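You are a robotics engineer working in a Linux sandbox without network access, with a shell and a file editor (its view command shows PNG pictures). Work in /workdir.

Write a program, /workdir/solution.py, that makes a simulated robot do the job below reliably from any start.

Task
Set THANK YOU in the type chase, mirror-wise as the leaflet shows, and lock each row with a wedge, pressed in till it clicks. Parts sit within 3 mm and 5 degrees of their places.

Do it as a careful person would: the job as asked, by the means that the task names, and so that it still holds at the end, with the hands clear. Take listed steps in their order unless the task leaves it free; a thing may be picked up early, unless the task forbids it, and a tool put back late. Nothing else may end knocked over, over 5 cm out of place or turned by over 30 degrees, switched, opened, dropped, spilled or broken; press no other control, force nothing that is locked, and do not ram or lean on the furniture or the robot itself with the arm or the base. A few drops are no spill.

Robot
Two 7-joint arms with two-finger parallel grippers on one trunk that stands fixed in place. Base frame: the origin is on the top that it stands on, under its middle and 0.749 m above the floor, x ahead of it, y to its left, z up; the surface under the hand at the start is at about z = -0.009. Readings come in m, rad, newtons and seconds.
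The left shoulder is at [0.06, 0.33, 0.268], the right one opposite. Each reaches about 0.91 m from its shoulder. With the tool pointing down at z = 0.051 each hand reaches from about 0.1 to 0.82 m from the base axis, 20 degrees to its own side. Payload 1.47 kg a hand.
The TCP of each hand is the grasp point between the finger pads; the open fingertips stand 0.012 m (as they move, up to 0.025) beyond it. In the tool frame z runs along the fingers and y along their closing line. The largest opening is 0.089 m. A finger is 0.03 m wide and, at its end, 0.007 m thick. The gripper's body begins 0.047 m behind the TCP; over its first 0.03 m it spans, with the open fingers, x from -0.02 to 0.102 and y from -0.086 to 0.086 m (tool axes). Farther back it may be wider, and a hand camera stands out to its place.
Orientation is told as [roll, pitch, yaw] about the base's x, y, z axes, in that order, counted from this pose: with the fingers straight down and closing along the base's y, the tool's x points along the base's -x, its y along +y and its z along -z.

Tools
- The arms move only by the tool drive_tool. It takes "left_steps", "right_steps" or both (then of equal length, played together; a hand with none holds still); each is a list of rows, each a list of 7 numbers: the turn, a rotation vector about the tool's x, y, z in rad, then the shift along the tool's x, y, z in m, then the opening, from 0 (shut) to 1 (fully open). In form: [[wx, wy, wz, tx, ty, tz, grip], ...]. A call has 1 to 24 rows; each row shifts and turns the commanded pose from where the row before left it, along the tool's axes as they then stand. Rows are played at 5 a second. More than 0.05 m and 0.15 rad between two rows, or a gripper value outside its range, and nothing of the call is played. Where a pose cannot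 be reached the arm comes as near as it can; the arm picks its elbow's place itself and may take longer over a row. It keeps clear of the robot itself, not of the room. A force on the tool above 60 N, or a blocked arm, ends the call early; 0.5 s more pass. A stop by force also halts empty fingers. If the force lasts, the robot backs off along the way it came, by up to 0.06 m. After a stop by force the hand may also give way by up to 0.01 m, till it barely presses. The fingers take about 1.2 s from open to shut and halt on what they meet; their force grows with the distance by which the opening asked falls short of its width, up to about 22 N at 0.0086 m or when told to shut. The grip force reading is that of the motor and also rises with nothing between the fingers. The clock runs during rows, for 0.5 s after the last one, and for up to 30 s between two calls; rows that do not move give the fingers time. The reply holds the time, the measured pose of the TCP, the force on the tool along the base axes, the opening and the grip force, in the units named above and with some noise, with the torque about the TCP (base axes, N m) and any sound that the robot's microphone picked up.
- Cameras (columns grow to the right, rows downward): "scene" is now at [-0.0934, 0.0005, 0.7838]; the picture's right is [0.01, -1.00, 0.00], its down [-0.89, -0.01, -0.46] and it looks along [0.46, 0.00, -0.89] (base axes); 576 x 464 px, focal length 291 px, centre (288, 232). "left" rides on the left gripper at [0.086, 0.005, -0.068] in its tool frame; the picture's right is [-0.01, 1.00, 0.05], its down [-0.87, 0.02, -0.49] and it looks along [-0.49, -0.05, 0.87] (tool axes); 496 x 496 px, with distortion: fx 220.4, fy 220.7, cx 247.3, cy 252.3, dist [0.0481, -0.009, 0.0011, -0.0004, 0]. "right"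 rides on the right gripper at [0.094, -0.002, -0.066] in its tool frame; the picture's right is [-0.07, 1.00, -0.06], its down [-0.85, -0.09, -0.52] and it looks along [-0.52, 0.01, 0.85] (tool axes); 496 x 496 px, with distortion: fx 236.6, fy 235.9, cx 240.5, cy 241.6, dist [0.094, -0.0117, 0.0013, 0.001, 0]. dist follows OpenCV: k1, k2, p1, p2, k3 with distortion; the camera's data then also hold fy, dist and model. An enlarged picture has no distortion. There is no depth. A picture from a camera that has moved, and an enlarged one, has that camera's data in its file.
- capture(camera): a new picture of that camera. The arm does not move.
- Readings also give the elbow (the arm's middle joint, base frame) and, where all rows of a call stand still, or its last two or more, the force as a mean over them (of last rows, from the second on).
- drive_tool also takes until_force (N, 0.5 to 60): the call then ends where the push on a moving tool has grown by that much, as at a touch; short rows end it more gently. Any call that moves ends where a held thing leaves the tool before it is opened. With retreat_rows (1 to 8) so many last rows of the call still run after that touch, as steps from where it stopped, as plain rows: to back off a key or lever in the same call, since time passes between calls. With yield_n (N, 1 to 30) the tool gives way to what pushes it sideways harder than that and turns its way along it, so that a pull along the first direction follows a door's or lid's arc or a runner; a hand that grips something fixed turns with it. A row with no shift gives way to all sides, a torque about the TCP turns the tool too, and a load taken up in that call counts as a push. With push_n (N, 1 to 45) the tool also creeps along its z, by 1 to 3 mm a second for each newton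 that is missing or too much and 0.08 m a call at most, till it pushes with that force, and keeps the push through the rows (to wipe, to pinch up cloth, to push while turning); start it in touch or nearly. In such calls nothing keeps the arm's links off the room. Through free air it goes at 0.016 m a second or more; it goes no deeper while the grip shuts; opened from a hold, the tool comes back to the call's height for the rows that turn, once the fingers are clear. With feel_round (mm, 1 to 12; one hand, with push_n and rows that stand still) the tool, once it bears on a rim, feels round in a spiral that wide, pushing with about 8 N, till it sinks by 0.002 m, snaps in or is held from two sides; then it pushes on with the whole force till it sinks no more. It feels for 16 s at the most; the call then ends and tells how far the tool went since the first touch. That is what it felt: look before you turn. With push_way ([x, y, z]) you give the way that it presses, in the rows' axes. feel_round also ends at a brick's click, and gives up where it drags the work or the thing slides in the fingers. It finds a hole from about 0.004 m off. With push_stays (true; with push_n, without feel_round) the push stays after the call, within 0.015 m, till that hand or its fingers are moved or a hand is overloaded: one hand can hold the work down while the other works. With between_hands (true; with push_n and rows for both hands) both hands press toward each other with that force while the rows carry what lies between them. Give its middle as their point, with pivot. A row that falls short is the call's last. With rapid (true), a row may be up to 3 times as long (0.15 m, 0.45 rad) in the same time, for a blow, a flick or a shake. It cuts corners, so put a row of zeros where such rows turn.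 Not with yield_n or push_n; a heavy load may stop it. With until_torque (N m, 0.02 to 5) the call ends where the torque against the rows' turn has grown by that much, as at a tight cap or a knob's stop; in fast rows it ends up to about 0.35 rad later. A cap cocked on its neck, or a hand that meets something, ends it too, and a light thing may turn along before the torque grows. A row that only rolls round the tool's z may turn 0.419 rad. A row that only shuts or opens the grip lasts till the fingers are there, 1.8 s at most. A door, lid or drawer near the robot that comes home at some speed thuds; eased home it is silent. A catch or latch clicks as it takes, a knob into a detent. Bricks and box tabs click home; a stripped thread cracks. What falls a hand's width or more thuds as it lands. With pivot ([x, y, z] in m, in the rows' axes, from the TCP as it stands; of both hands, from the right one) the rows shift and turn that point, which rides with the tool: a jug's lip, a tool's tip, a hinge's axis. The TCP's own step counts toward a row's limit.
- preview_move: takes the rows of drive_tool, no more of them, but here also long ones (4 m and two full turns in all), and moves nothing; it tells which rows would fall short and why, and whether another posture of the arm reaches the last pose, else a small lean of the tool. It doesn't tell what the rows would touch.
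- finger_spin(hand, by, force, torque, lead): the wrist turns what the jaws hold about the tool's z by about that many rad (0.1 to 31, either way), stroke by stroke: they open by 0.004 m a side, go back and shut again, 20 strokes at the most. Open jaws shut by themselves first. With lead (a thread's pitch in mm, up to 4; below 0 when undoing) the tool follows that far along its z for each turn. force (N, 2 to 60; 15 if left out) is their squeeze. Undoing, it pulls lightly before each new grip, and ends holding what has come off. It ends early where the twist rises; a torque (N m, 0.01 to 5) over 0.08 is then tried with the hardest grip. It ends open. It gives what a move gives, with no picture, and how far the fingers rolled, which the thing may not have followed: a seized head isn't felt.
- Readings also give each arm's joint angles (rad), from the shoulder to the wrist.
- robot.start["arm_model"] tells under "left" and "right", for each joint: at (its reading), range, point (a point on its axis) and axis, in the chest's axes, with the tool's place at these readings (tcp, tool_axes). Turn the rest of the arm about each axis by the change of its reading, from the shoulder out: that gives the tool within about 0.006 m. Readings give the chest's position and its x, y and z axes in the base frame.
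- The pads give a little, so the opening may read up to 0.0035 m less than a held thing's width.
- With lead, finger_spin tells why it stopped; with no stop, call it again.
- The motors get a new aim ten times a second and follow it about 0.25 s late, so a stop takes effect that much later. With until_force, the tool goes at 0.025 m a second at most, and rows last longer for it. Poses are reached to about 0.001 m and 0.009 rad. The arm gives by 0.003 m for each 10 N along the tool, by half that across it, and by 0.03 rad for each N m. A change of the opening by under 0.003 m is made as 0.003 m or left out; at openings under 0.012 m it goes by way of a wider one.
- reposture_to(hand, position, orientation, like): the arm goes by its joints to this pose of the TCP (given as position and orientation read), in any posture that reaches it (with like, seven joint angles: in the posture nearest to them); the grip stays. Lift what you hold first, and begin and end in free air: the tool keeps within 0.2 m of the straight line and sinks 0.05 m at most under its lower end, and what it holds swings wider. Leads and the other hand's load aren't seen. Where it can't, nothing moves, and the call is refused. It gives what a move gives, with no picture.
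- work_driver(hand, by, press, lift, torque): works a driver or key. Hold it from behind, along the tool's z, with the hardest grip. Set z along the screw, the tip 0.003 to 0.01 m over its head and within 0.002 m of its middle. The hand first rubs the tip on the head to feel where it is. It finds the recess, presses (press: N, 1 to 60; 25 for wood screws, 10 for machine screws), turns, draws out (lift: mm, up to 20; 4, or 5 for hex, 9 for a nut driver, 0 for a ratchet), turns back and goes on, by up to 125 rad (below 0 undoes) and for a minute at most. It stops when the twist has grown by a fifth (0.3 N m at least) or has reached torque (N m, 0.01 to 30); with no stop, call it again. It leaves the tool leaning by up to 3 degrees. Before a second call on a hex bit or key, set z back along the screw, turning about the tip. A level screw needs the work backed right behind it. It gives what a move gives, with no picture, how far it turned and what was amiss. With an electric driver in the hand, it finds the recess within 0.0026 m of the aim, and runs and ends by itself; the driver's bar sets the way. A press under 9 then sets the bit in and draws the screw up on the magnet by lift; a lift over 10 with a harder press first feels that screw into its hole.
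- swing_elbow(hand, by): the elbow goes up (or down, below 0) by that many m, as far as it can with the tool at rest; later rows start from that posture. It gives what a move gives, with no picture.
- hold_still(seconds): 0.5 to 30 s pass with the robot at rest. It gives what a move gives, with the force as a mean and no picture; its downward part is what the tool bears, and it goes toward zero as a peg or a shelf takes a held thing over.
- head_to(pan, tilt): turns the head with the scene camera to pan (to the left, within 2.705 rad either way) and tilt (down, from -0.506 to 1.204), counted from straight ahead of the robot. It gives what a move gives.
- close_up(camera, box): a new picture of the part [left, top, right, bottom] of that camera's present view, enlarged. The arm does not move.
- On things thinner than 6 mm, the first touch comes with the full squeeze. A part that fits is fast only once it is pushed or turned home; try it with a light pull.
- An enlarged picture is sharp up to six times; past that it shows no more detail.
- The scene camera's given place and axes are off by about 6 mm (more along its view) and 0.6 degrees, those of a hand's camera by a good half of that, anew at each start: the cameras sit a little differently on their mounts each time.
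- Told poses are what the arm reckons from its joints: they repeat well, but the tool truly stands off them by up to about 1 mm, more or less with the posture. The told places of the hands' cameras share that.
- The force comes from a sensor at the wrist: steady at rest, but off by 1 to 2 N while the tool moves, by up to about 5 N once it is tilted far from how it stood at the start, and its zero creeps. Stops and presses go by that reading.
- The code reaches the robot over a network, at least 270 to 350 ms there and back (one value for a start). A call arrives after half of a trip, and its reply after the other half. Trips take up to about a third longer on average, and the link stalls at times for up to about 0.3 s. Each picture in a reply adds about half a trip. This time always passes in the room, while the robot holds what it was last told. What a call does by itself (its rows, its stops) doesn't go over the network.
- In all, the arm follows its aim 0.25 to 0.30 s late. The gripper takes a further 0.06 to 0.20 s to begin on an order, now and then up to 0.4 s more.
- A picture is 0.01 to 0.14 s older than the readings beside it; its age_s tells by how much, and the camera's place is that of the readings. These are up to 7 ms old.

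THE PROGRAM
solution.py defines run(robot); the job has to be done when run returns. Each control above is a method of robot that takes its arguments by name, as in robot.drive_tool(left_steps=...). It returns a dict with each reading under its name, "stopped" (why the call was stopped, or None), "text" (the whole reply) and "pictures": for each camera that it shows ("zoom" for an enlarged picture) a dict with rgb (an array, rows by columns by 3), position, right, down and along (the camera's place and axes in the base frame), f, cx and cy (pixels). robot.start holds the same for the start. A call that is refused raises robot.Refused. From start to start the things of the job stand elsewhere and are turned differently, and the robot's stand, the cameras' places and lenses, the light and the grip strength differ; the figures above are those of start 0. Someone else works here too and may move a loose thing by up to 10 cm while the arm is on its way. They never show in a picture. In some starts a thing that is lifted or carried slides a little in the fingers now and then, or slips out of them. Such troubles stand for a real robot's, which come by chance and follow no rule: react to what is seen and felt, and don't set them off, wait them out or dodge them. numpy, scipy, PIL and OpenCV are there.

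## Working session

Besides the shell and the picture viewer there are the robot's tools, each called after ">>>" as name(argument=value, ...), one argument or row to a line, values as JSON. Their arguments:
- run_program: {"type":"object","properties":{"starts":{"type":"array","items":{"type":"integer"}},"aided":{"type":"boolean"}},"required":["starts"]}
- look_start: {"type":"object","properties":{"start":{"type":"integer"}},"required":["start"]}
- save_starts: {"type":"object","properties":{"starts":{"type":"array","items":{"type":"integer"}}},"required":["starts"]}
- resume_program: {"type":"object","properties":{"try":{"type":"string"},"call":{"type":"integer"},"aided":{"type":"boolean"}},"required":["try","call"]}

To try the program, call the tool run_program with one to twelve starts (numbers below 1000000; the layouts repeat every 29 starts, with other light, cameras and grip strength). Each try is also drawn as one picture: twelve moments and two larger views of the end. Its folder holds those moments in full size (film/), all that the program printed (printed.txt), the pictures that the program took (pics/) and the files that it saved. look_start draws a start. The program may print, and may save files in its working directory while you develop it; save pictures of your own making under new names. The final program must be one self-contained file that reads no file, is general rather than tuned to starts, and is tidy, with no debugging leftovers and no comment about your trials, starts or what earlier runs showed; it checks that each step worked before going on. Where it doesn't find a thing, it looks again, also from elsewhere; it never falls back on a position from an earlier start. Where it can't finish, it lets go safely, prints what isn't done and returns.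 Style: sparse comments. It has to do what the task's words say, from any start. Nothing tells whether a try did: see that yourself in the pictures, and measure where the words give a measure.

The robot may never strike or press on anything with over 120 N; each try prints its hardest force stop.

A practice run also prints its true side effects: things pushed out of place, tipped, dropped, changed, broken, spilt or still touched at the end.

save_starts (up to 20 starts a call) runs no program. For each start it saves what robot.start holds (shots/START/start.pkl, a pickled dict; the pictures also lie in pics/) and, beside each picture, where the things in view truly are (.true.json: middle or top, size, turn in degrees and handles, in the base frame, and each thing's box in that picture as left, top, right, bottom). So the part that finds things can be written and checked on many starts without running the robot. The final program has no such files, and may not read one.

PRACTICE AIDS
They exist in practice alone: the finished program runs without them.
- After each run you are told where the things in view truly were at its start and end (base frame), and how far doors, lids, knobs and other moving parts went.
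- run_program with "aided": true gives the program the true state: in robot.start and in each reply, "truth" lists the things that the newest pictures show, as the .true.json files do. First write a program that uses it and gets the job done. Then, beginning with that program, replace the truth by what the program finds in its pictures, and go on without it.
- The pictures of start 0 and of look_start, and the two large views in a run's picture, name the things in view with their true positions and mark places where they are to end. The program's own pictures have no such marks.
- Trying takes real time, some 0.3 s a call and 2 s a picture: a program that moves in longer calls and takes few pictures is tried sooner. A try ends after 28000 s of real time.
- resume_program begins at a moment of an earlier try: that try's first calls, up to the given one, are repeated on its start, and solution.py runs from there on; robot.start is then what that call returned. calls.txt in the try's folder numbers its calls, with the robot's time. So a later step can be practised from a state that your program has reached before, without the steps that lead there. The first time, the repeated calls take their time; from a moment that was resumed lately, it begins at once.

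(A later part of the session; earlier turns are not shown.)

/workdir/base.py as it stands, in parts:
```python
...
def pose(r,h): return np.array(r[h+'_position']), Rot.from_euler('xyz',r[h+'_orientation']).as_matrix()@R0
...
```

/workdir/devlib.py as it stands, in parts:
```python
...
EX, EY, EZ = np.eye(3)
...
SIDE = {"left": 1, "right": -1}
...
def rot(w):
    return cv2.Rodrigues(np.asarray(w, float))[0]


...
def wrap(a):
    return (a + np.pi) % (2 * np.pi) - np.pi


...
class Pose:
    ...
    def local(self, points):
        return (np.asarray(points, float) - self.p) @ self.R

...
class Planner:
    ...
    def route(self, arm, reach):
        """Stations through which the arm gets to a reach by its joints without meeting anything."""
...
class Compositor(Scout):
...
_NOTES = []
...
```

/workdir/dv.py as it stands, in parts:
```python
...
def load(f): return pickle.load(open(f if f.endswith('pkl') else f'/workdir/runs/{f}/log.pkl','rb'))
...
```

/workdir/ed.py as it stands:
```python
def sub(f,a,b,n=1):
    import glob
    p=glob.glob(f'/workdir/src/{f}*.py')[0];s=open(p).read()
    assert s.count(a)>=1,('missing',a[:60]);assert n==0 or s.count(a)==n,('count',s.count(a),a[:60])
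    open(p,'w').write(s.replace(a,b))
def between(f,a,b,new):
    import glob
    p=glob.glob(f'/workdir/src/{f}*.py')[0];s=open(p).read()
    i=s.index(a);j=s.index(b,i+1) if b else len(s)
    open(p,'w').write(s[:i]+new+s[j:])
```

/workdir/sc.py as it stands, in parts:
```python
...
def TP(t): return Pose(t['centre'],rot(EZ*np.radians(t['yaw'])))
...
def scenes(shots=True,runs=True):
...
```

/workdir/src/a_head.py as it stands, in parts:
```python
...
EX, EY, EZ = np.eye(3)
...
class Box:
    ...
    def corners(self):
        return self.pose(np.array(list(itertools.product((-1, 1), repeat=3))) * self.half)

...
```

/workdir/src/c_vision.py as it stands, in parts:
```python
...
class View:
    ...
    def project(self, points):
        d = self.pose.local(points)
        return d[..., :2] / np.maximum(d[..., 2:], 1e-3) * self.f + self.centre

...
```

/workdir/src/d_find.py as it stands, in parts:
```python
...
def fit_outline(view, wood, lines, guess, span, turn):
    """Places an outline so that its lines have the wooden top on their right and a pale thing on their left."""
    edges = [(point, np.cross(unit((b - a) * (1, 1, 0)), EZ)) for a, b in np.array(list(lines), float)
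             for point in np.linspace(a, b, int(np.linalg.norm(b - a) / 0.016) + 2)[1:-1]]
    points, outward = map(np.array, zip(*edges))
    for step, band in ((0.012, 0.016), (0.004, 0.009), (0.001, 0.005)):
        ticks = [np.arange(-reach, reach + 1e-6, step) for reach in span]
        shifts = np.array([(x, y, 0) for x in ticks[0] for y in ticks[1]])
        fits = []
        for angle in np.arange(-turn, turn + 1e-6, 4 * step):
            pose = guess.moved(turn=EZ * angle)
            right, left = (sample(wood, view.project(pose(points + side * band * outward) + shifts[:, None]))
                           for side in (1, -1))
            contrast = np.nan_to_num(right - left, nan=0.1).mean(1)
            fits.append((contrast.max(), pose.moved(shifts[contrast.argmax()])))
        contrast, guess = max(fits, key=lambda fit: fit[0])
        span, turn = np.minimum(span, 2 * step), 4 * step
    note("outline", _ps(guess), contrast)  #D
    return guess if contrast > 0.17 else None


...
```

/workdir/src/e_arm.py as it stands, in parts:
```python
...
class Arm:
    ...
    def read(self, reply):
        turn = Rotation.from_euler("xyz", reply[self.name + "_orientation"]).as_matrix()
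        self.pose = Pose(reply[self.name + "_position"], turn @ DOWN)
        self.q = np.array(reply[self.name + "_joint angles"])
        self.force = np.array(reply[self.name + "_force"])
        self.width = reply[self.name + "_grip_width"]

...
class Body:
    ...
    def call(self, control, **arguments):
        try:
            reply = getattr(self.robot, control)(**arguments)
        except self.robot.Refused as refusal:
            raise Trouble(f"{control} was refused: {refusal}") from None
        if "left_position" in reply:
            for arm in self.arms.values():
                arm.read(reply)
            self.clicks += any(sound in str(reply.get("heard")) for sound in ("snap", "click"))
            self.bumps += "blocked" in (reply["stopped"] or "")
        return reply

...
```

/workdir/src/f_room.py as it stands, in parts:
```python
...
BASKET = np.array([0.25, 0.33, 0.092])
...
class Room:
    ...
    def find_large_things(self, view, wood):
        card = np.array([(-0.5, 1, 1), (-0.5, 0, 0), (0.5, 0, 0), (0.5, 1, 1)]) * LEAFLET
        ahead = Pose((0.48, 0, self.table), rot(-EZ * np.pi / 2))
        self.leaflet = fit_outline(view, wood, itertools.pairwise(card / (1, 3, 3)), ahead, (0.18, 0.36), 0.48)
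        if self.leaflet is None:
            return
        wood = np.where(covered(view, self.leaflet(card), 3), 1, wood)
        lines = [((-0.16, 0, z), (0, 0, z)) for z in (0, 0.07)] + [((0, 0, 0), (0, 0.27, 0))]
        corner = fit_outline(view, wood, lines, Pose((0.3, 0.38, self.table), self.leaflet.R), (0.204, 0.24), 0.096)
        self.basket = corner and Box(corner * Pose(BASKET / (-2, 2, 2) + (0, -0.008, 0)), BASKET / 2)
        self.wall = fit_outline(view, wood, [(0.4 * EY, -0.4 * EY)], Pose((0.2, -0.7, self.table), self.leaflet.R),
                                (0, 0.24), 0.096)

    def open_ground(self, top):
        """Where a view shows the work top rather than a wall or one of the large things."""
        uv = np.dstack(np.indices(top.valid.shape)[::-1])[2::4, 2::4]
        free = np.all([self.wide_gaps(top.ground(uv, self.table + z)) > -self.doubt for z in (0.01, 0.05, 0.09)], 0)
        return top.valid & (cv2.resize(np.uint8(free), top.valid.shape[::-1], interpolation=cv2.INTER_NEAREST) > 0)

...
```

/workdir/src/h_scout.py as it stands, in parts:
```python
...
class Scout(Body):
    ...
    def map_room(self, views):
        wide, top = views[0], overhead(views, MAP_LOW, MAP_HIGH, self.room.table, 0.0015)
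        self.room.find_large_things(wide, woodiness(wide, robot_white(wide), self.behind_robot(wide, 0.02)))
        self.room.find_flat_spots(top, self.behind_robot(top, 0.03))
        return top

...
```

```bash
cd /workdir && cat src/i_job.py; cat dev/log.py dev/main.py build.sh sc.py t_plan.py replay.py
```

```text
# ---------------------------------------------------------------- the job

class Compositor(Scout):
    def __init__(self, robot):
        super().__init__(robot)
        self.places = [Place(row, index) for row, word in enumerate(ROWS) for index in range(len(word) + 1)]
        self.prepared = False
        self.origin = None

    def work(self):
        setbacks = 0
        for _ in range(150):
            try:
                self.recover()
                if not self.prepared:
                    self.prepare()
                    self.prepared = True
                    self.search(BEHIND_ARMS, self.missing(), 0.7)
                place = next((place for place in self.places if not place.done), None)
                if place is not None:
                    self.advance(place)
                    setbacks *= not place.done
                else:
                    for row in range(len(ROWS)):
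                        self.check_set(self.filled(row))
                    return
            except Trouble as trouble:
                note("TROUBLE", trouble)  #D
                self.planner.failures += [self.attempt] if self.attempt else []
                setbacks += 1
                if setbacks > 10 or self.bumps > 1:
                    print(f"Giving up: {trouble}.")
                    return

    def recover(self):
        """Puts down what is still held, gets the fingers clear, and looks for what has gone astray."""
        room = self.room
        for arm in self.arms.values():
            if arm.part is None and arm.opening < arm.width + 0.002 and arm.opening < 0.01:
                self.grip(arm, max(arm.width + 0.008, 0.02))
            rise = room.table + 0.085 - arm.pose.p[2]
            if rise > 0.004:
                self.approach(arm, arm.pose.moved(EZ * rise), 15.0)
            if arm.part is not None:
                self.put_down(self.origin)
        lost = [part for part in room.parts if part.lost]
        room.parts = [part for part in room.parts if not part.lost]
        if self.prepared and self.chase_lost:
            self.survey()
        for part in lost:
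            self.suspects, self.dismissed = [], []
            self.search([part.pose.p], [part.kind], 0.66)

    def advance(self, place):
        room = self.room
        if place.part is not None:
            return self.press(place)
        parts = [part for part in room.loose if part.kind == place.kind]
        if not parts:
            return self.find(place.kind)
        seat = room.chase * place.seat(room.scale)
        part = min(parts, key=lambda p: np.linalg.norm(p.pose.p - seat.p) - upright(p.pose))
        move = self.planner.next_move(part, place) if part.sure else None
        part = move.part if move else part
        if not part.sure:
            return self.confirm(part)
        note("MOVE", part.kind, move.pick.arm.name, "set" if move.place else "put", move.cost, "pick", move.pick.cost, "lean", np.degrees(np.arccos(-move.pick.reach.hover.R[2, 2])), "->", _ps(move.rest))  #D
        if self.take(part, move.pick):
            return self.set_part(move) if move.place else self.put_down(move)

    def find(self, kind):
        self.survey()
        for points, least in ((BEHIND_ARMS, 0.7), (ALL_OVER, 0.5)):
            self.search(points, [kind], least)
        if kind in self.missing():
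            raise Trouble(f"the {kind} was not found")

    def confirm(self, part):
        self.check_round(part, self.visit(part.pose.p, 0.19, 0.085)[1])
        if not part.sure:
            self.room.parts.remove(part)
            self.examine(part.pose)

    def take(self, part, pick):
        """Picks a part up. Gives False if a last look calls for another plan."""
        arm, planned = pick.arm, part.pose
        self.grip(arm, pick.opening)
        self.go(arm, pick.reach)
        self.check_round(part, self.look(arm, part.pose.p, 0.06))
        if not (alike(planned, part.pose, 0.005, 0.12)
                and self.planner.reach(arm, part, part.pose, pick.grasp, pick.opening)):
            return False
        pose, tool = part.pose, part.pose * pick.grasp
        way = way_out(tool, pose)
        if self.approach(arm, tool.moved(way * 0.025)) or self.touch(arm, tool):
            note("early touch", (arm.pose.p - tool.p) * 1e3, arm.force)  #D
            if finger_overlap(part, pose.inv() * arm.pose) < 5 * MM or arm.pose.p[2] - tool.p[2] > 0.007:
                raise Trouble(f"the fingers met something on the way to the {part.kind}")
            self.drive(arm, arm.aim.moved(way * MM))
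        self.grip(arm, 0)
        closing = pick.grasp.R[:, 1]
        note("gripped", arm.width * 1e3, 2e3 * part.extent(closing), arm.force, (arm.pose.p - tool.p) * 1e3)  #D
        if not -4.5 * MM < arm.width - 2 * part.extent(closing) < 1.5 * MM:
            self.grip(arm, pick.opening)
            raise Trouble(f"the fingers did not close on the {part.kind}")
        offset = pose.local(arm.pose.p)
        arm.part, arm.grasp = part, Pose(offset - closing * (offset @ closing), pick.grasp.R)
        self.origin = Move(0, part, pick, pose, pick.reach, None)
        self.drive(arm, tool.moved(way * HOVER), 0.012)
        return True

    def see_held(self, arm):
        """Measures how the part sits in the fingers."""
        part = arm.part
        view = self.look(arm, part.pose.p, 0.04, masked=False)
        view.pose = arm.pose.inv() * view.pose
        covers = finger_boxes(Pose(), 2 * part.extent(np.round(arm.grasp.R[:, 1])))
        sliding, turning = (dict(freedom=np.array([0.006, 0.002, 0.006, 1e-4, turn, 1e-4]), covers=covers)
                            for turn in (1e-4, 0.3))
        held = arm.grasp.inv()
        pose, support = refine(part.shape, held, [view], **turning)
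        if support < 0.78:
            slid = [held.moved((x, 0, z), EY * a) for x in (-0.004, 0, 0.004) for z in (-0.003, 0, 0.003, 0.006)
                    for a in (-0.25, 0, 0.25)]
            pose, _ = best_fit(part.shape, [pose] + slid, [view], reach=3.5 * MM, **turning)
            pose, support = refine(part.shape, pose, [view], **turning)
        if alike(pose, held, 1, 0.05):
            pose, _ = refine(part.shape, Pose(pose.p, held.R), [view], **sliding)
        note("held", (pose.p - held.p) * 1e3, np.degrees(rotvec(pose.R @ held.R.T)[1]), support)  #D
        if support > 0.5:
            arm.grasp = pose.inv()
            part.pose = arm.pose * pose
        return support > 0.5

    def let_go(self, arm, opening, hover):
        part, arm.part = arm.part, None
        self.grip(arm, opening)
        self.drive(arm, arm.aim.moved(way_out(arm.pose, part.pose) * (hover.p[2] - arm.pose.p[2])), 0.015)

    def put_down(self, move):
        arm, part = move.pick.arm, move.part
        self.go(arm, move.reach)
        self.see_held(arm)
        tool = move.rest * arm.grasp
        if not alike(tool, move.rest * move.pick.grasp, 0.02, 0.12):
            tool = move.rest * move.pick.grasp
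        touched = self.approach(arm, tool.moved(EZ * 0.025)) or self.touch(arm, tool.moved(-EZ * 0.02), 3.0)
        note("put", touched, (arm.pose.p - tool.p) * 1e3, arm.force)  #D
        self.let_go(arm, move.pick.opening, move.reach.hover)
        part.pose = levelled(part.pose)

    def set_part(self, move):
        arm, part, place, room = move.pick.arm, move.part, move.place, self.room
        seat = room.chase.inv() * move.rest
        self.go(arm, move.reach)
        place.clicks_before = self.clicks
        for nudge in (0, 0, 0.5, -0.5, 0, 0.9, -0.9, 0.3, -0.3, 1.4, -1.4):
            if nudge == 0:
                if not self.see_held(arm):
                    raise Trouble(f"the {part.kind} is not seen in the fingers")
                self.sight_chase(arm, [seat])
            tool = room.chase * seat * arm.grasp
            if placed(tool, finger_balls(0.034))[:, 2].min() < room.chase.p[2] + 0.3 * MM:
                raise Trouble(f"the {part.kind} sits badly in the fingers")
            entry = tool.moved(room.chase.R @ (0 if part.kind == WEDGE else -4, nudge, 0) * MM)
            blocked = self.approach(arm, entry.moved(EZ * (0.025 if arm.pose.p[2] > tool.p[2] + 0.03 else 0.013)))
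            blocked = blocked or self.touch(arm, entry.moved(-EZ * 0.004))
            note("entry", nudge, blocked, room.chase.R.T @ (arm.pose.p - entry.p) * 1e3, room.chase.R.T @ arm.force)  #D
            if arm.pose.p[2] - tool.p[2] < (0.008 if part.kind == WEDGE else 0.003):
                break
            self.drive(arm, arm.aim.moved(EZ * 0.004))
        else:
            raise Trouble(f"the {part.kind} does not go into its slot")
        if part.kind == WEDGE:
            self.drive(arm, arm.aim.moved(-EZ * 0.02), 0.0015, until_force=10.0)
            place.clicked = self.clicks > place.clicks_before
            note("pushed", (arm.pose.p - tool.p) * 1e3, arm.force, place.clicked)  #D
        else:
            goal = arm.aim.moved(room.chase.R @ (4.5, 0, 0.6) * MM)
            for _ in range(3):
                if not self.touch(arm, goal, 3.0) or (goal.p - arm.pose.p) @ room.chase.R[:, 0] < 1.2 * MM:
                    break
            note("slid", room.chase.R.T @ (arm.pose.p - tool.p) * 1e3, room.chase.R.T @ arm.force)  #D
        self.let_go(arm, 2 * part.extent(EY) + 0.006, move.reach.hover)
        place.part, part.seat = part, seat
        self.check_set([place], arm)
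        if place.index == len(ROWS[place.row]) - 1:
            self.check_set(self.filled(place.row))

    def press(self, place):
        """Presses a wedge home with the fingertips."""
        room, part = self.room, place.part
        seat = room.chase * place.seat(room.scale)
        tools = [seat * Pose((part.extent(EX) - FINGER - 0.0025, 0, part.extent(EZ) + fingertip(0)), turn.R @ DOWN)
                 for turn in (Pose(), HALF_TURN)]
        best = cheapest(Pick(reach.cost + 0.2 * np.abs(reach.q - arm.q).max(), arm, seat.inv() * tool, 0.0, reach)
                        for arm in self.arms.values() for tool in tools
                        if (reach := self.planner.posture(arm, tool, tool.moved(EZ * 0.05), 0.03)))
        if best is None:
            raise Trouble("no hand reaches the wedge")
        arm = best.arm
        self.go(arm, best.reach)
        self.grip(arm, 0)
        self.sight_chase(arm, [part.seat])
        tool = room.chase * place.seat(room.scale) * best.grasp
        touched = self.approach(arm, tool.moved(EZ * 0.015)) or self.touch(arm, tool.moved(-EZ * 0.004))
        note("press touch", (arm.pose.p - tool.p) * 1e3, arm.force)  #D
        if touched and arm.pose.p[2] - tool.p[2] < 0.009:
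            for force in (18.0, 32.0, 46.0, 55.0):
                self.drive(arm, arm.aim.moved(-EZ * 0.03), 0.0015, until_force=force)
                place.clicked = self.clicks > place.clicks_before
                note("pressed", force, (arm.pose.p - tool.p) * 1e3, place.clicked)  #D
                if place.clicked:
                    break
        self.drive(arm, tool.moved(EZ * 0.05))
        self.grip(arm, 0.05)
        self.check_set([place], arm)
        if not place.clicked:
            place.vacate()
            raise Trouble(f"{place} did not click")

    def filled(self, row):
        return [place for place in self.places if place.row == row and place.part is not None]

    def sight_chase(self, arm, seats):
        view = self.look(arm, self.room.chase(np.mean([seat.p for seat in seats], 0) * (0.8, 0.5, 0)), 0.1)
        self.fit_chase(view)
        return view

    def sits(self, place, views):
        """One view tells little of height and tilt, so it only tests whether the part may be down in its place."""
        part, wanted = place.part, self.room.chase * place.part.seat
        loose_wedge = part.kind == WEDGE and not place.clicked
        freedom = FREE if len(views) > 1 else FLAT if loose_wedge else SLIDING
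        covers = [box for box in self.covers(part) if box.distance(wanted.p) < 0.04]
        pose, support = refine(part.shape, wanted, views, freedom=freedom, covers=covers)
        off = wanted.local(pose.p) * (1, 1, 0.25 if loose_wedge else 0.8)
        note("check", part.kind, len(views), wanted.local(pose.p) * 1e3, np.degrees(rotvec(wanted.R.T @ pose.R)), support)  #D
        locked = self.filled(place.row)[-1].clicked
        return support > 0.62 and np.linalg.norm(off) < (2.8 if locked else 2.2) * MM and alike(wanted, pose, 1, 0.085)

    def check_set(self, places, arm=None):
        """Makes sure that the parts of these places sit in them; in doubt it looks from other sides too."""
        room, views = self.room, []
        for _ in range(3):
            if views or arm is None:
                arm, _ = self.visit(np.mean([room.chase(place.part.seat.p) for place in places], 0), 0.2, None, views)
            before = room.chase
            view = self.sight_chase(arm, [place.part.seat for place in places])
            for earlier in views:
                earlier.pose = room.chase * before.inv() * earlier.pose
            views.append(view)
            places = [place for place in places if not self.sits(place, views)]
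            if not places:
                return
        row = self.filled(places[0].row)
        for place in places if row[-1].clicked else row[row.index(places[0]):]:
            place.part.lost = not self.refit(place.part, view)
            place.vacate()
        raise Trouble(f"{places[0]} is not in its place")

    def finish(self):
        for step in (self.recover, lambda: self.park(*self.arms.values())):
            try:
                step()
            except Trouble as trouble:
                print(f"While clearing the hands: {trouble}.")
        undone = [str(place) for place in self.places if not place.done]
        print("Not done: " + ", ".join(undone) + "." if undone else "THANK YOU is set and both rows are locked.")


def run(robot):
    compositor = Compositor(robot)
    compositor.work()
    compositor.finish()


import pickle as _pk, time as _time, traceback as _tb
np.set_printoptions(precision=2, suppress=True, linewidth=170)
_NOTES = []
def note(*a):
    _NOTES.append(f"[{len(_Rec.calls)}] " + " ".join(f"{x:.2f}" if isinstance(x, (float, np.floating)) else str(x) for x in a))
def _ps(p):
    return "None" if p is None else f"{p.p*1e3} y{np.degrees(np.arctan2(-p.R[0,1],p.R[1,1])):.1f} t{np.degrees(np.arccos(np.clip(p.R[2,2],-1,1))):.1f}"
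class _Rec:
    calls = []
    def __init__(s, robot): s._r = robot; s.start = robot.start; s.Refused = robot.Refused
    def __getattr__(s, name):
        def f(**k):
            try: r = getattr(s._r, name)(**k)
            except s.Refused as e:
                _Rec.calls.append((name, k, str(e))); note("REFUSED", name, e); raise
            _Rec.calls.append((name, k, r))
            std = ("left_", "right_", "clock", "chest", "head", "left joints", "right joints")
            extra = [l for l in r["text"].splitlines() if not l.startswith(std)] if "clock" in r else []
            extra = [l for l in extra if "as much as was asked" not in l and not l.startswith(("stops so far", "hardest press"))]
            if extra: note(name, r["clock"], " | ".join(extra)[:230])
            return r
        return f
def _dump(robot):
    _pk.dump((robot.start, _Rec.calls), open("calls.pkl", "wb"))
    open("notes.txt", "w").write("\n".join(_NOTES) + "\n")
_run = run
def run(robot):
    rec = _Rec(robot)
    try: _run(rec)
    except Exception:
        note(_tb.format_exc()); print(_tb.format_exc()[-400:])
    print("calls", len(_Rec.calls), "cpu", round(_time.process_time()), "troubles", [n[:70] for n in _NOTES if "TROUBLE" in n][:6])
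    _dump(robot)
#!/bin/bash
cd /workdir; cat src/*.py > lib.py; cat lib.py "$@" > solution.py
from replay import *
import json,glob,os
def truth(s):
    T={}
    for f in glob.glob(f'/workdir/shots/{s}/pics/*.true.json'):
        for t in json.load(open(f))['things']: T[t['name']]=t
    return T
def TP(t): return Pose(t['centre'],rot(EZ*np.radians(t['yaw'])))
COL=[(0.06,0.33*side,z) for side in (1,-1) for z in np.linspace(0.15,0.3,12)]
def scenes(shots=True,runs=True):
    if shots:
      for s in sorted(map(int,os.listdir('/workdir/shots'))):
        st=pickle.load(open(f'/workdir/shots/{s}/start.pkl','rb'));v=view_of(st['pictures']['scene'],Pose())
        yield str(s),[v],colour_at(v,COL),truth(s),st
    if runs:
      for f in sorted(glob.glob('/workdir/runs/*/calls.pkl')):
        st,calls=pickle.load(open(f,'rb'))
        i=[j for j,c in enumerate(calls) if c[0]=='capture']
        if not i or not all(c[0]=='close_up' for c in calls[i[0]+1:i[0]+7]): continue
        vs=[view_of(list(c[2]['pictures'].values())[0],Pose()) for c in calls[i[0]:i[0]+7]]
        T={t['name']:t for r in [c[2] for c in calls[:60][::-1] if isinstance(c[2],dict)]+[st] for t in r.get('truth',[])}
        if T: yield f.split('/')[3],vs,colour_at(vs[0],COL),T,st
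"""kinematic dry run of the planner on true layouts: python3 t_plan.py starts..."""
from replay import *
import json,glob,time
def truth(s):
    T={}
    for k in range(s,100,29):
        for f in glob.glob(f'/workdir/shots/{k}/pics/*.true.json'):
            for t in json.load(open(f))['things']:
                if not any(u['name']==t['name'] and (t['name']!='locking wedge' or np.linalg.norm(np.subtract(u['centre'],t['centre']))<.02) for u in T.values()): T[len(T)]=t
    return list(T.values())
def setup(s):
    st=pickle.load(open(f'shots/{s}/start.pkl','rb'));T=truth(s);D={t['name']:t for t in T}
    arms={n:Arm(n,st) for n in SIDE};room=Room();P=Planner(arms,room);c=D['type chase']
    room.scale=c['size'][0]/.204;room.table=c['foot_top_z'][0];room.chase=Pose([*c['centre'][:2],room.table+.016*room.scale],rot(EZ*np.radians(c['yaw'])))
    l=D['type leaflet'];room.leaflet=Pose([*l['centre'][:2],room.table],rot(EZ*np.radians(l['yaw'])))*Pose((0,-.0965,0))
    room.top=View(np.zeros((530,800,3),np.uint8),Pose((0.3,0,1),np.stack([-EY,-EX,-EZ],1)),1/.0015,(400,265))
    g=room.top.ground(np.dstack(np.indices((530,800))[::-1]),room.table);room.clutter=np.ones((530,800),np.float32)
    if b:=D.get('shirt basket'): room.clutter=np.float32(Box(Pose(b['centre'],rot(EZ*np.radians(b['yaw']))),np.array(b['size'])/2+(0,0,1)).distance(g))
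    for t in T:
        if 'block' in t['name'] or 'wedge' in t['name']:
            k=WEDGE if 'wedge' in t['name'] else t['name'][7].upper()
            R=rot(EZ*np.radians(t['yaw']))
            if t['tilt']>60: R=R@FACES[1]
            elif t['tilt']>3: R=R@rot(EX*np.radians(t['tilt']))
            p=Part(k,room.scale,Pose(t['centre'],R));p.sure=True;p.pose.p[2]=t['foot_top_z'][0]+p.extent(R[2]);room.parts.append(p)
        if 'type board' in t['name']:
            room.flat_spots+=[Pose([*t['centre'][:2],room.table],rot(EZ*np.radians(t['yaw'])))((x,y,0)) for x in(-.04,.04) for y in(-.05,.05)]
    return arms,room,P
def go(P,a,r,other=True):
    if other: o=P.arms[OTHER[a.name]];n=go(P,o,P.parking[o.name],False) if not np.allclose(o.q,P.parking[o.name].q) else 0
    n=len(P.route(a,r));a.q=r.q;a.pose=r.hover;return n
if __name__=='__main__':
  for s in map(int,sys.argv[1:]):
    arms,room,P=setup(s);t0=time.time();o=f'{s}:'
    for a in arms.values(): a.q=P.parking[a.name].q;a.pose=P.parking[a.name].hover;a.width=.045
    for pl in [Place(r,i) for r,w in enumerate(ROWS) for i in range(len(w)+1)]:
        o+=' '+pl.kind[0]
        for it in range(6):
            ps=[p for p in room.loose if p.kind==pl.kind]
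            if not ps: o+='-';break
            try:
                m=P.next_move(ps[0],pl);a=m.pick.arm;n1=go(P,a,m.pick.reach);a.part,a.grasp=m.part,m.pick.grasp;n2=go(P,a,m.reach);a.part=None
            except Trouble as e: o+=f'!!{e}';a.part=None;break
            lean=np.degrees(np.arccos(-m.pick.reach.hover.R[2,2]))
            o+=f"({m.part.kind[0] if m.part is not ps[0] else ''}{a.name[0]}{m.cost:.0f}{'' if m.place else f'/{lean:.0f}'}{'' if n1*n2==1 else f' {n1}{n2}'}{'F' if abs(m.pick.reach.q[4])>2 else ''})"
            m.part.pose=m.rest
            if m.place: m.part.seat=room.chase.inv()*m.rest;break
    print(o,f'{time.time()-t0:.0f}s',flush=True)
"""python3 replay.py RUN_DIR [stop_at] : replays the recorded replies; import for J=replay(dir, n)"""
import sys,pickle,subprocess,builtins,numpy as np
subprocess.run('cd /workdir; cat src/*.py dev/log.py > devlib.py',shell=True)
sys.path.insert(0,'/workdir')
import devlib as L
from devlib import *
from mont import mont
class Stop(BaseException): pass
class Fake:
    class Refused(Exception): pass
    def __init__(s,d,n):
        s.start,s.calls=pickle.load(open(f'/workdir/runs/{d}/calls.pkl','rb'));s.i=0;s.n=min(n,len(s.calls))
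    def __getattr__(s,name):
        def f(**k):
            if s.i>=s.n: raise Stop('end')
            nm,kk,r=s.calls[s.i]
            if nm!=name: raise Stop(f'diverged at {s.i}: {name} vs recorded {nm}')
            s.i+=1
            if isinstance(r,str): raise s.Refused(r)
            return r
        return f
def replay(d,n=10**6):
    L._Rec.calls.clear();L._NOTES.clear()
    fake=Fake(d,n);J=Compositor(L._Rec(fake));J.fake=fake
    try: J.work()
    except Stop as e: print(e)
    return J
def draw(view,items,k=1):
    im=cv2.resize(np.where(view.valid[...,None],view.rgb[...,::-1],view.rgb[...,::-1]//2+np.uint8([60,0,0])),None,fx=k,fy=k,interpolation=cv2.INTER_CUBIC)
    for it in items:
        _,uv,_,_=view.trace(it[0],it[1],it[2] if len(it)>2 else ())
        for u in uv: cv2.circle(im,tuple(np.round(((u+.5)*k-.5)*8).astype(int)),7,(0,255,0),-1,cv2.LINE_AA,3)
    return im
if __name__=='__main__':
    replay(sys.argv[1],*map(int,sys.argv[2:3]));print('\n'.join(L._NOTES[-int((sys.argv[3:] or [40])[0]):]))
```

```bash
cd /workdir && cat > t2.py <<'E'
from sc import *
import time
for name,vs,white,T,st in scenes(runs=False):
    class R: start=st; Refused=Exception
    t0=time.time()
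    J=Compositor(R); room=J.room
    o=name
    l=T.get('type leaflet'); b=T.get('shirt basket')
    if l and room.leaflet:
        tl=Pose([*l['centre'][:2],room.table],rot(EZ*np.radians(l['yaw'])))
        o+=f" leaf {tl.local(room.leaflet.p)[:2]*1e3} {np.degrees(wrap(room.leaflet.yaw-tl.yaw)):.1f}"
    else: o+=f' leaflet {l is not None} {room.leaflet}'
    if b and room.basket:
        tb=TP(b); o+=f" basket {tb.local(room.basket.pose.p)[:2]*1e3} {np.degrees(wrap(room.basket.pose.yaw-tb.yaw)):.1f} size {b['size']}"
    else: o+=f' basket {b is not None} {room.basket}'
    o+=f" wall {None if room.wall is None else room.wall.p[:2]} spots {len(room.flat_spots)}"
    for n,a in sorted(J.arms.items(),key=lambda a:SIDE[a[0]]*a[1].pose.p[1]):
        try:
            r=J.planner.route(a,J.planner.parking[n]); o+=f' {n[0]}{len(r)}'
            a.q=r[-1].q;a.pose=r[-1].hover
        except Trouble as e: o+=f' {n[0]}!!'
    print(o,f'{time.time()-t0:.1f}')
E
python3 t2.py; python3 -m pyflakes devlib.py 2>&1 | head
```

```text
0 leaf [ -11.2  -104.79] -0.5 basket False <devlib.Box object at 0x7fa0118c7e00> wall [ 0.2  -0.66] spots 3 l2 r1 0.7
1 leaf [  5.35 -91.29] 0.5 basket [222.92   9.48] -96.0 size [0.288, 0.212, 0.09] wall [ 0.2  -0.56] spots 3 r2 l1 0.8
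2 leaf [-16.41 -87.76] -0.0 basket [ 9.35 34.75] -89.2 size [0.31, 0.226, 0.086] wall [ 0.2  -0.59] spots 2 l1 r2 0.4
3 leaf [   3.75 -101.9 ] 0.8 basket False <devlib.Box object at 0x7fa0106068b0> wall [ 0.2  -0.64] spots 1 l1 r2 0.5
4 leaf [  -6.25 -104.11] 0.9 basket [-33.84  11.78] -88.5 size [0.3, 0.232, 0.081] wall [ 0.2 -0.6] spots 0 l2 r2 0.8
5 leaf [  -0.43 -101.79] -0.7 basket [-2.03 13.25] -90.5 size [0.309, 0.236, 0.092] wall [ 0.2  -0.69] spots 2 r1 l2 0.6
6 leaf [  8. -96.] -0.5 basket [223.38   3.23] -98.0 size [0.269, 0.207, 0.083] wall [ 0.2  -0.63] spots 4 l1 r1 0.4
7 leaf [ 12. -86.] 0.2 basket False <devlib.Box object at 0x7fa010f6abe0> wall [ 0.2 -0.7] spots 0 l2 r1 0.5
8 leaf [  1.06 -94.54] -0.2 basket [18.06 20.48] -91.2 size [0.294, 0.211, 0.089] wall [ 0.2  -0.72] spots 0 l1 r1 0.4
9 leaf [-21.6  -76.41] 0.5 basket [230.87  66.96] -92.5 size [0.294, 0.233, 0.091] wall [ 0.2  -0.61] spots 5 l1 r1 0.4
10 leaf [ -7.63 -85.57] -0.3 basket False <devlib.Box object at 0x7fa010622e40> wall [ 0.2 -0.6] spots 1 l1 r1 0.4
11 leaf [ -8.9  -78.57] 0.5 basket [236.57   0.96] -99.9 size [0.298, 0.237, 0.085] wall [ 0.2 -0.6] spots 1 r1 l2 0.6
12 leaf [ -5.62 -72.51] -0.9 basket False <devlib.Box object at 0x7fa02a785c50> wall [ 0.2  -0.69] spots 1 l1 r1 0.4
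13 leaf [  -1.32 -102.82] -1.1 basket False <devlib.Box object at 0x7fa010685a90> wall None spots 0 l3 r1 0.7
14 leaf [  4.07 -86.93] -0.1 basket False <devlib.Box object at 0x7fa010643450> wall [ 0.2  -0.64] spots 4 l1 r1 0.4
15 leaf [  -5.26 -103.89] 0.6 basket [206.98  53.13] -90.5 size [0.285, 0.212, 0.081] wall [ 0.2  -0.63] spots 3 r1 l2 0.6
16 leaf [  -6.41 -103.11] 0.3 basket False <devlib.Box object at 0x7fa01015c7d0> wall None spots 0 l2 r1 0.5
17 leaf [  -9.88 -105.75] -0.2 basket False <devlib.Box object at 0x7fa010661e90> wall [ 0.2  -0.62] spots 2 l1 r1 0.4
18 leaf [ -10.08 -112.42] -0.8 basket [-26.27  17.35] -90.7 size [0.304, 0.231, 0.081] wall [ 0.2  -0.66] spots 0 l1 r2 0.4
19 leaf [  -4.44 -106.38] 0.7 basket [-34.04  26.74] -89.8 size [0.29, 0.204, 0.08] wall [ 0.2  -0.63] spots 2 r1 l2 0.6
20 leaf [-15.56 -91.13] 0.3 basket False <devlib.Box object at 0x7fa01016ecb0> wall None spots 0 l1 r1 0.3
29 leaf [   0.93 -100.02] -1.1 basket [214.36  -1.91] -98.4 size [0.298, 0.23, 0.081] wall [ 0.2 -0.7] spots 3 l1 r1 0.4
30 leaf [  -5.93 -103.2 ] 1.7 basket [206.14  21.91] -93.7 size [0.288, 0.212, 0.09] wall [ 0.2  -0.54] spots 4 r!! l1 0.7
33 leaf [   0.62 -102.77] -0.0 basket [-27.34   7.05] -89.4 size [0.3, 0.232, 0.081] wall [ 0.2  -0.61] spots 1 l1 r2 0.5
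34 leaf [ -3.62 -92.  ] -0.2 basket [216.18  -0.06] -97.6 size [0.309, 0.236, 0.092] wall [ 0.2  -0.68] spots 3 l2 r1 0.6
37 leaf [  4.77 -97.89] -0.5 basket [-20.2   16.13] -89.2 size [0.294, 0.211, 0.089] wall [ 0.2  -0.73] spots 0 l1 r1 0.4
41 leaf [-17.52 -90.94] 0.5 basket False <devlib.Box object at 0x7fa01018a6f0> wall [ 0.2 -0.7] spots 0 l2 r1 0.5
42 leaf [-10.53 -96.47] -0.9 basket False <devlib.Box object at 0x7fa010189730> wall [ 0.2  -0.68] spots 0 l2 r1 0.6
44 leaf [   0.73 -104.3 ] 0.1 basket [209.56   8.98] -97.1 size [0.285, 0.212, 0.081] wall [ 0.2  -0.64] spots 2 r1 l2 0.6
49 leaf [  3.44 -90.13] -0.2 basket False <devlib.Box object at 0x7fa010189190> wall None spots 0 l2 r1 0.5
58 leaf [  -7.49 -101.43] -1.1 basket False <devlib.Box object at 0x7fa0101fa090> wall [ 0.2  -0.67] spots 2 l1 r1 0.4
59 leaf [  1.66 -99.97] 0.5 basket [209.5   16.92] -93.2 size [0.288, 0.212, 0.09] wall [ 0.2  -0.54] spots 3 r2 l1 0.5
62 leaf [ -6.58 -91.94] -0.5 basket [-15.58  15.22] -89.4 size [0.3, 0.232, 0.081] wall [ 0.2 -0.6] spots 0 l1 r2 0.5
63 leaf [ -7.44 -74.96] 0.2 basket [226.66  46.16] -90.9 size [0.309, 0.236, 0.092] wall [ 0.2  -0.69] spots 2 l1 r1 0.4
70 leaf [ -0.06 -98.95] 0.7 basket [17.25 12.59] -90.6 size [0.275, 0.231, 0.092] wall [ 0.2  -0.71] spots 2 l1 r1 0.4
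71 leaf [ -0.21 -94.89] -0.4 basket False <devlib.Box object at 0x7fa0101c6990> wall [ 0.2 -0.7] spots 0 l2 r1 0.5
73 leaf [  5.18 -83.57] 0.6 basket [224.74   2.19] -99.0 size [0.285, 0.212, 0.081] wall [ 0.2  -0.65] spots 2 r1 l2 0.6
78 leaf [  4.38 -99.08] -0.4 basket False <devlib.Box object at 0x7fa0101c7830> wall [ 0.2  -0.69] spots 0 l1 r1 0.3
87 leaf [   4.86 -100.78] 0.0 basket False <devlib.Box object at 0x7fa010183410> wall [ 0.2 -0.7] spots 3 l1 r1 0.3
88 leaf [ -6.66 -92.18] -0.2 basket [229.08  24.94] -96.0 size [0.288, 0.212, 0.09] wall [ 0.2  -0.54] spots 3 r1 l1 0.7
92 leaf [  -7.27 -105.55] -1.4 basket [205.35  35.25] -92.5 size [0.309, 0.236, 0.092] wall [ 0.2  -0.68] spots 2 l1 r1 0.4
python3.13: No module named pyflakes
```

```bash
cd /workdir && cat > t3.py <<'E'
from sc import *
import time,sys
ims=[]
for name,vs,white,T,st in scenes(runs=sys.argv[1]=='r',shots=sys.argv[1]=='s'):
    if len(sys.argv)>2 and name not in sys.argv[2:]: continue
    class R: start=st; Refused=Exception
    L._NOTES.clear()
    J=Compositor(R); room=J.room
    if len(vs)>1:
        calls=pickle.load(open(f'runs/{name}/calls.pkl','rb'))[1]
        i=[j for j,c in enumerate(calls) if c[0]=='capture'][0]
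        r=[c[2] for c in calls[:i] if isinstance(c[2],dict) and 'left_position' in c[2]]
        for a in J.arms.values(): a.read((r or [st])[-1])
        L._NOTES.clear();J.map_room(vs)
    o=name; b=T.get('shirt basket')
    if b and room.basket:
        tb=TP(b); c=tb.local(room.basket.corners()); h=np.array(b['size'])/2
        o+=f" basket right {1e3*(c[:,0].max()-h[0]):.0f} front {1e3*(-c[:,1].min()-h[1]):.0f} back {1e3*(c[:,1].max()-h[1]):.0f} {np.degrees(wrap(room.basket.pose.yaw-tb.yaw)):.1f} yaw {b['yaw']} at {b['centre']}"
    print(o,[n.split()[-1] for n in L._NOTES])
    v=vs[0];im=cv2.resize(v.rgb[...,::-1],None,fx=1,fy=1).copy()
    for bx,col in ((room.basket,(0,255,0)),(b and Box(TP(b),np.array(b['size'])/2),(0,0,255))):
        if bx:
            c=v.project(bx.corners()).astype(int)
            for i in range(8):
                for k in (1,2,4):
                    if not i&k: cv2.line(im,tuple(c[i]),tuple(c[i|k]),col,1)
    cv2.putText(im,name,(5,20),0,.6,(0,255,255),2);ims.append(im)
if len(sys.argv)>2: cv2.imwrite('v1.png',np.vstack([np.hstack(ims[i:i+3]) for i in range(0,len(ims),3)]))
E
python3 t3.py r; python3 t3.py s 0 1 2 6 9 15
```

```text
011_start17 basket right 52 front -5 back 31 -91.1 yaw 13.0 at [0.352, 0.498, 0.035] ['0.64', '0.27', '0.24']
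012_start0 basket right 39 front -4 back 27 -89.5 yaw 10.0 at [0.368, 0.43, 0.032] ['0.58', '0.29', '0.25']
012_start12 basket right -69 front -199 back 282 -102.1 yaw -12.0 at [0.538, 0.315, 0.046] ['0.47', '0.25', '0.27']
012_start20 basket right 240 front 15 back 40 -97.7 yaw -4.0 at [0.409, 0.372, 0.034] ['0.59', '0.18', '0.26']
012_start3 basket right -8 front 1 back 31 -89.6 yaw -13.0 at [0.531, 0.392, 0.039] ['0.48', '0.27', '0.29']
012_start4 basket right -12 front 3 back 25 -88.3 yaw -10.0 at [0.486, 0.43, 0.035] ['0.52', '0.28', '0.26']
012_start5 basket right 70 front -4 back 20 -89.8 yaw 11.0 at [0.356, 0.441, 0.04] ['0.53', '0.25', '0.25']
012_start8 basket right 38 front 1 back 43 -91.0 yaw -10.0 at [0.517, 0.303, 0.04] ['0.57', '0.33', '0.36']
0 ['0.58', '0.30', '0.32']
1 basket right 256 front 26 back 45 -96.0 yaw -11.0 at [0.453, 0.498, 0.037] ['0.66', '0.27', '0.28']
2 basket right 21 front -20 back 49 -89.2 yaw -4.0 at [0.447, 0.456, 0.035] ['0.54', '0.34', '0.34']
6 basket right 270 front 40 back 46 -98.0 yaw 2.0 at [0.367, 0.452, 0.038] ['0.53', '0.24', '0.30']
9 basket right 254 front -51 back 83 -92.5 yaw 11.0 at [0.339, 0.493, 0.039] ['0.46', '0.21', '0.27']
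15 basket right 231 front -33 back 74 -90.5 yaw 6.0 at [0.354, 0.449, 0.033] ['0.57', '0.20', '0.31']
```

View /workdir/v1.png

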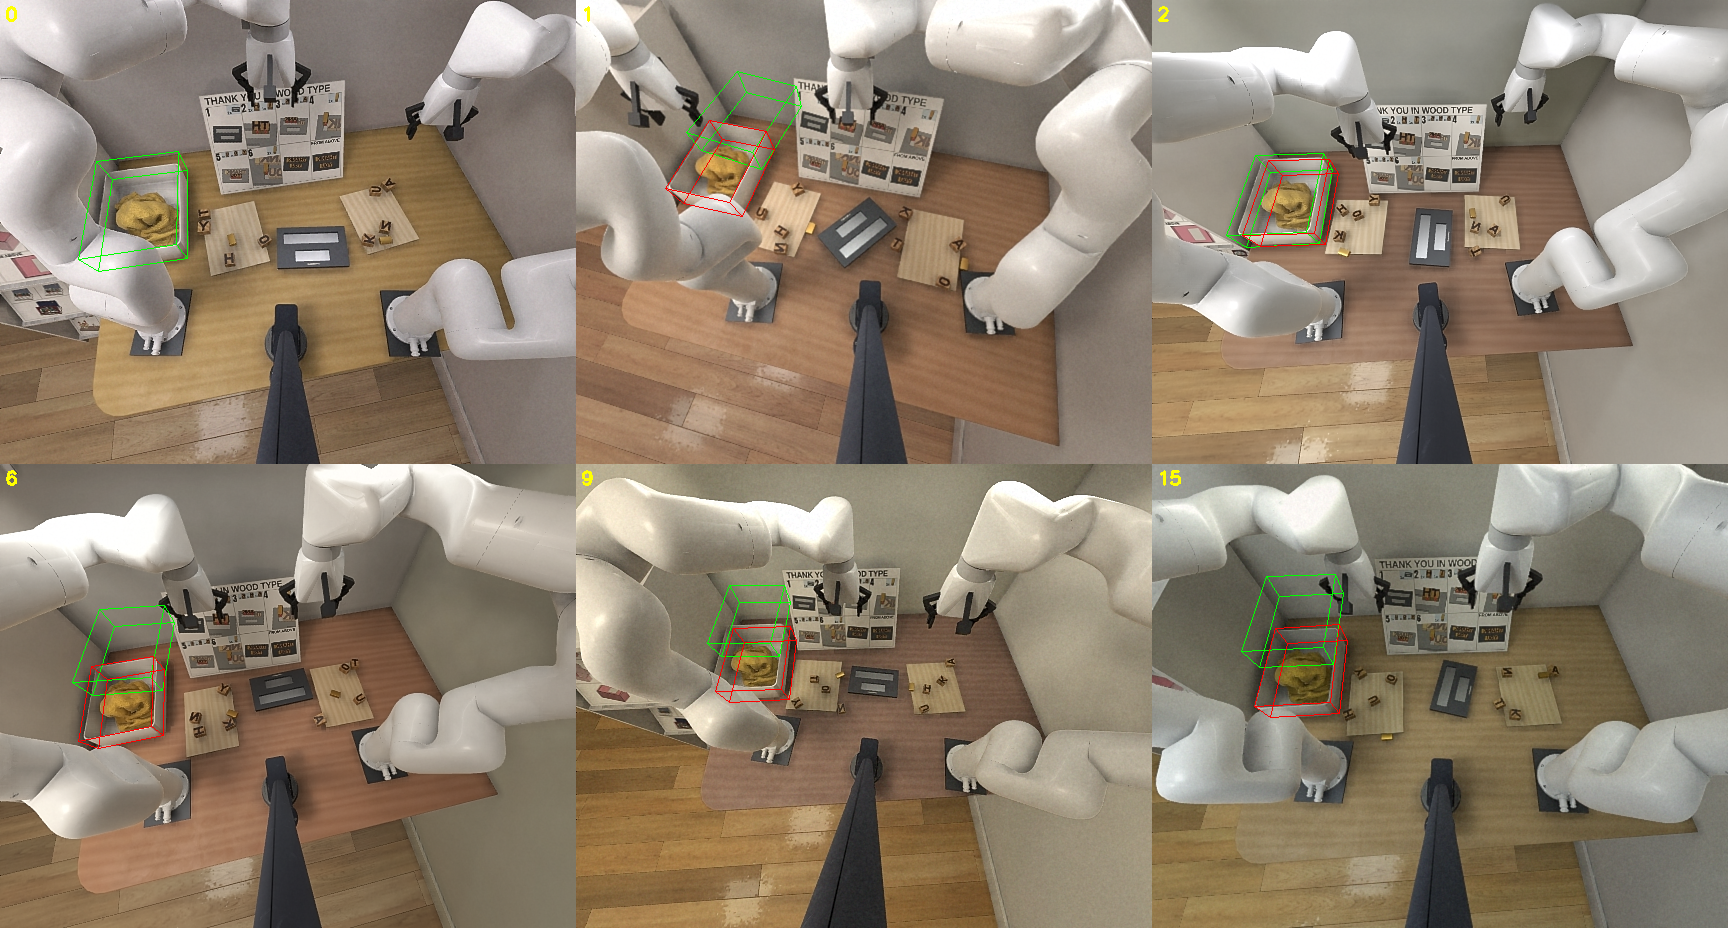

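```bash
cd /workdir && cat > t4.py <<'E'
from sc import *
for name,vs,white,T,st in scenes():
    l=T.get('type leaflet'); b=T.get('shirt basket')
    if l and b:
        tl=Pose([*l['centre'][:2],0],rot(EZ*np.radians(l['yaw'])))*Pose((0,-.095,0))
        c=tl.local(Box(TP(b),np.array(b['size'])/2).corners())
        print(name,'right %.0f front %.0f back %.0f'%(c[:,0].max()*1e3,c[:,1].min()*1e3,c[:,1].max()*1e3),l['yaw']-b['yaw'],l['size'])
E
python3 t4.py
```

```text
1 right -333 front -187 back 109 -88.0 [0.42, 0.193, 0.265]
2 right -359 front -207 back 107 -91.0 [0.42, 0.193, 0.265]
4 right -375 front -212 back 92 -91.0 [0.42, 0.193, 0.265]
5 right -359 front -207 back 102 -90.0 [0.42, 0.193, 0.265]
6 right -289 front -218 back 58 -92.0 [0.42, 0.193, 0.265]
8 right -396 front -210 back 88 -91.0 [0.42, 0.193, 0.265]
9 right -242 front -228 back 70 -91.0 [0.42, 0.193, 0.265]
11 right -307 front -239 back 75 -94.0 [0.42, 0.193, 0.265]
15 right -351 front -234 back 58 -92.0 [0.42, 0.193, 0.265]
18 right -354 front -224 back 84 -89.0 [0.42, 0.193, 0.265]
19 right -462 front -229 back 65 -91.0 [0.42, 0.193, 0.265]
29 right -319 front -206 back 96 -89.0 [0.42, 0.193, 0.265]
30 right -333 front -187 back 109 -88.0 [0.42, 0.193, 0.265]
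33 right -375 front -212 back 92 -91.0 [0.42, 0.193, 0.265]
34 right -359 front -207 back 102 -90.0 [0.42, 0.193, 0.265]
37 right -396 front -210 back 88 -91.0 [0.42, 0.193, 0.265]
44 right -351 front -234 back 58 -92.0 [0.42, 0.193, 0.265]
59 right -333 front -187 back 109 -88.0 [0.42, 0.193, 0.265]
62 right -375 front -212 back 92 -91.0 [0.42, 0.193, 0.265]
63 right -359 front -207 back 102 -90.0 [0.42, 0.193, 0.265]
70 right -294 front -225 back 58 -92.0 [0.42, 0.193, 0.265]
73 right -351 front -234 back 58 -92.0 [0.42, 0.193, 0.265]
88 right -333 front -187 back 109 -88.0 [0.42, 0.193, 0.265]
92 right -359 front -207 back 102 -90.0 [0.42, 0.193, 0.265]
011_start17 right -370 front -206 back 77 -89.0 [0.42, 0.193, 0.265]
012_start0 right -319 front -206 back 96 -89.0 [0.42, 0.193, 0.265]
012_start12 right -294 front -225 back 58 -92.0 [0.42, 0.193, 0.265]
012_start20 right -402 front -231 back 84 -92.0 [0.42, 0.193, 0.265]
012_start3 right -422 front -183 back 120 -87.0 [0.42, 0.193, 0.265]
012_start4 right -375 front -212 back 92 -91.0 [0.42, 0.193, 0.265]
012_start5 right -359 front -207 back 102 -90.0 [0.42, 0.193, 0.265]
012_start8 right -396 front -210 back 88 -91.0 [0.42, 0.193, 0.265]
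```

```bash
cd /workdir && cat > e2.py <<'E'
from ed import *
sub('d',"for x in ticks[0] for y in ticks[1]])","for x in ticks[0] for y in ticks[1]]) @ guess.R.T")
sub('f',"ahead, (0.18, 0.36), 0.48)","ahead, (0.36, 0.18), 0.48)")
between('f',"        corner = fit_outline(view","    def open_ground","""        corner = fit_outline(view, wood, lines, self.leaflet * Pose((-0.37, -0.21, 0)), (0.18, 0.048), 0.096)
        self.basket = corner and Box(corner * Pose(BASKET / (-2, 2, 2) + (0, -0.008, 0)), BASKET / 2)
        self.wall = fit_outline(view, wood, [(0.4 * EY, -0.4 * EY)], Pose((0.2, -0.7, self.table), self.leaflet.R),
                                (0.24, 0), 0.096)

""")
E
python3 e2.py; sed -i 's/basket right {1e3\*(c\[:,0\].max()-h\[0\]):.0f} front {1e3\*(-c\[:,1\].min()-h\[1\]):.0f} back {1e3\*(c\[:,1\].max()-h\[1\]):.0f}/basket front {1e3*(-c[:,0].min()-h[0]):.0f} right {1e3*(-c[:,1].min()-h[1]):.0f}/; s/ yaw {b\[.yaw.\]} at {b\[.centre.\]}//' t3.py; sed -n '/def find_large/,/def open_ground/p' src/f_room.py; python3 t3.py r; python3 t3.py s | grep basket
```

```text
    def find_large_things(self, view, wood):
        card = np.array([(-0.5, 1, 1), (-0.5, 0, 0), (0.5, 0, 0), (0.5, 1, 1)]) * LEAFLET
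        ahead = Pose((0.48, 0, self.table), rot(-EZ * np.pi / 2))
        self.leaflet = fit_outline(view, wood, itertools.pairwise(card / (1, 3, 3)), ahead, (0.36, 0.18), 0.48)
        if self.leaflet is None:
            return
        wood = np.where(covered(view, self.leaflet(card), 3), 1, wood)
        lines = [((-0.16, 0, z), (0, 0, z)) for z in (0, 0.07)] + [((0, 0, 0), (0, 0.27, 0))]
        corner = fit_outline(view, wood, lines, self.leaflet * Pose((-0.37, -0.21, 0)), (0.18, 0.048), 0.096)
        self.basket = corner and Box(corner * Pose(BASKET / (-2, 2, 2) + (0, -0.008, 0)), BASKET / 2)
        self.wall = fit_outline(view, wood, [(0.4 * EY, -0.4 * EY)], Pose((0.2, -0.7, self.table), self.leaflet.R),
                                (0.24, 0), 0.096)

    def open_ground(self, top):
011_start17 basket front -4 right -6 -89.2 ['0.64', '0.28', '0.26']
012_start0 basket front -4 right -2 -88.8 ['0.58', '0.29', '0.25']
012_start12 basket front 17 right -10 -90.6 ['0.47', '0.24', '0.26']
012_start20 basket front 14 right -15 -89.0 ['0.59', '0.26', '0.27']
012_start3 basket front 46 right -1 -89.8 ['0.48', '0.27', '0.29']
012_start4 basket front 50 right 3 -88.3 ['0.52', '0.28', '0.25']
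012_start5 basket front -47 right -4 -89.5 ['0.53', '0.25', '0.25']
012_start8 basket front 1 right -1 -89.9 ['0.57', '0.34', '0.36']
1 basket front -19 right 2 -88.9 ['0.66', '0.22', '0.27']
2 basket front 2 right -20 -89.2 ['0.54', '0.34', '0.34']
4 basket front 51 right 1 -88.7 ['0.50', '0.26', '0.35']
5 basket front 13 right -6 -90.2 ['0.52', '0.33', '0.27']
6 basket front 37 right 8 -89.0 ['0.53', '0.24', '0.30']
8 basket front 39 right 1 -89.2 ['0.71', '0.38', '0.38']
9 basket front -34 right -26 -89.8 ['0.46', '0.28', '0.26']
11 basket front -9 right -10 -90.5 ['0.45', '0.23', '0.29']
15 basket front 16 right -3 -90.7 ['0.57', '0.23', '0.30']
18 basket front 41 right -7 -90.4 ['0.54', '0.34', '0.38']
19 basket front 55 right -3 -89.6 ['0.55', '0.32', '0.28']
29 basket front 8 right -0 -90.6 ['0.46', '0.30', '0.23']
30 basket front -17 right -8 -89.5 ['0.52', '0.22', '0.26']
33 basket front 43 right 3 -89.6 ['0.56', '0.29', '0.38']
34 basket front 8 right -1 -88.6 ['0.46', '0.28', '0.24']
37 basket front 40 right 5 -89.4 ['0.52', '0.27', '0.34']
44 basket front 15 right -3 -90.0 ['0.68', '0.29', '0.30']
59 basket front -20 right 1 -89.5 ['0.62', '0.20', '0.27']
62 basket front 32 right -4 -89.2 ['0.63', '0.34', '0.37']
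63 basket front -3 right -9 -89.3 ['0.50', '0.33', '0.27']
70 basket front 11 right -1 -90.6 ['0.47', '0.31', '0.27']
73 basket front 1 right 1 -89.8 ['0.54', '0.31', '0.29']
88 basket front -26 right -12 -89.5 ['0.70', '0.26', '0.21']
92 basket front 15 right -7 -89.5 ['0.47', '0.32', '0.25']
```

```bash
cd /workdir && sed -i "s/runs=sys.argv\[1\]=='r',shots=sys.argv\[1\]=='s'/runs='r' in sys.argv[1],shots='s' in sys.argv[1]/; s/    cv2.putText(im,name,(5,20),0,.6,(0,255,255),2);ims.append(im)/    w=woodiness(v,robot_white(v),J.behind_robot(v,0.02));w=np.where(np.isnan(w)[...,None],np.uint8([120,0,0]),np.uint8(np.nan_to_num(w)*255)[...,None]);im=cv2.resize(np.vstack([im[90:300,30:250],w[90:300,30:250]]),None,fx=1.8,fy=1.8);cv2.putText(im,name,(5,20),0,.6,(0,255,255),2);ims.append(im)/; s/i+3\]) for i in range(0,len(ims),3)/i+5]) for i in range(0,len(ims),5)/" t3.py; python3 t3.py rs 012_start5 012_start4 012_start3 9 19
```

```text
9 basket front -34 right -26 -89.8 ['0.46', '0.28', '0.26']
19 basket front 55 right -3 -89.6 ['0.55', '0.32', '0.28']
012_start3 basket front 46 right -1 -89.8 ['0.48', '0.27', '0.29']
012_start4 basket front 50 right 3 -88.3 ['0.52', '0.28', '0.25']
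012_start5 basket front -47 right -4 -89.5 ['0.53', '0.25', '0.25']
```

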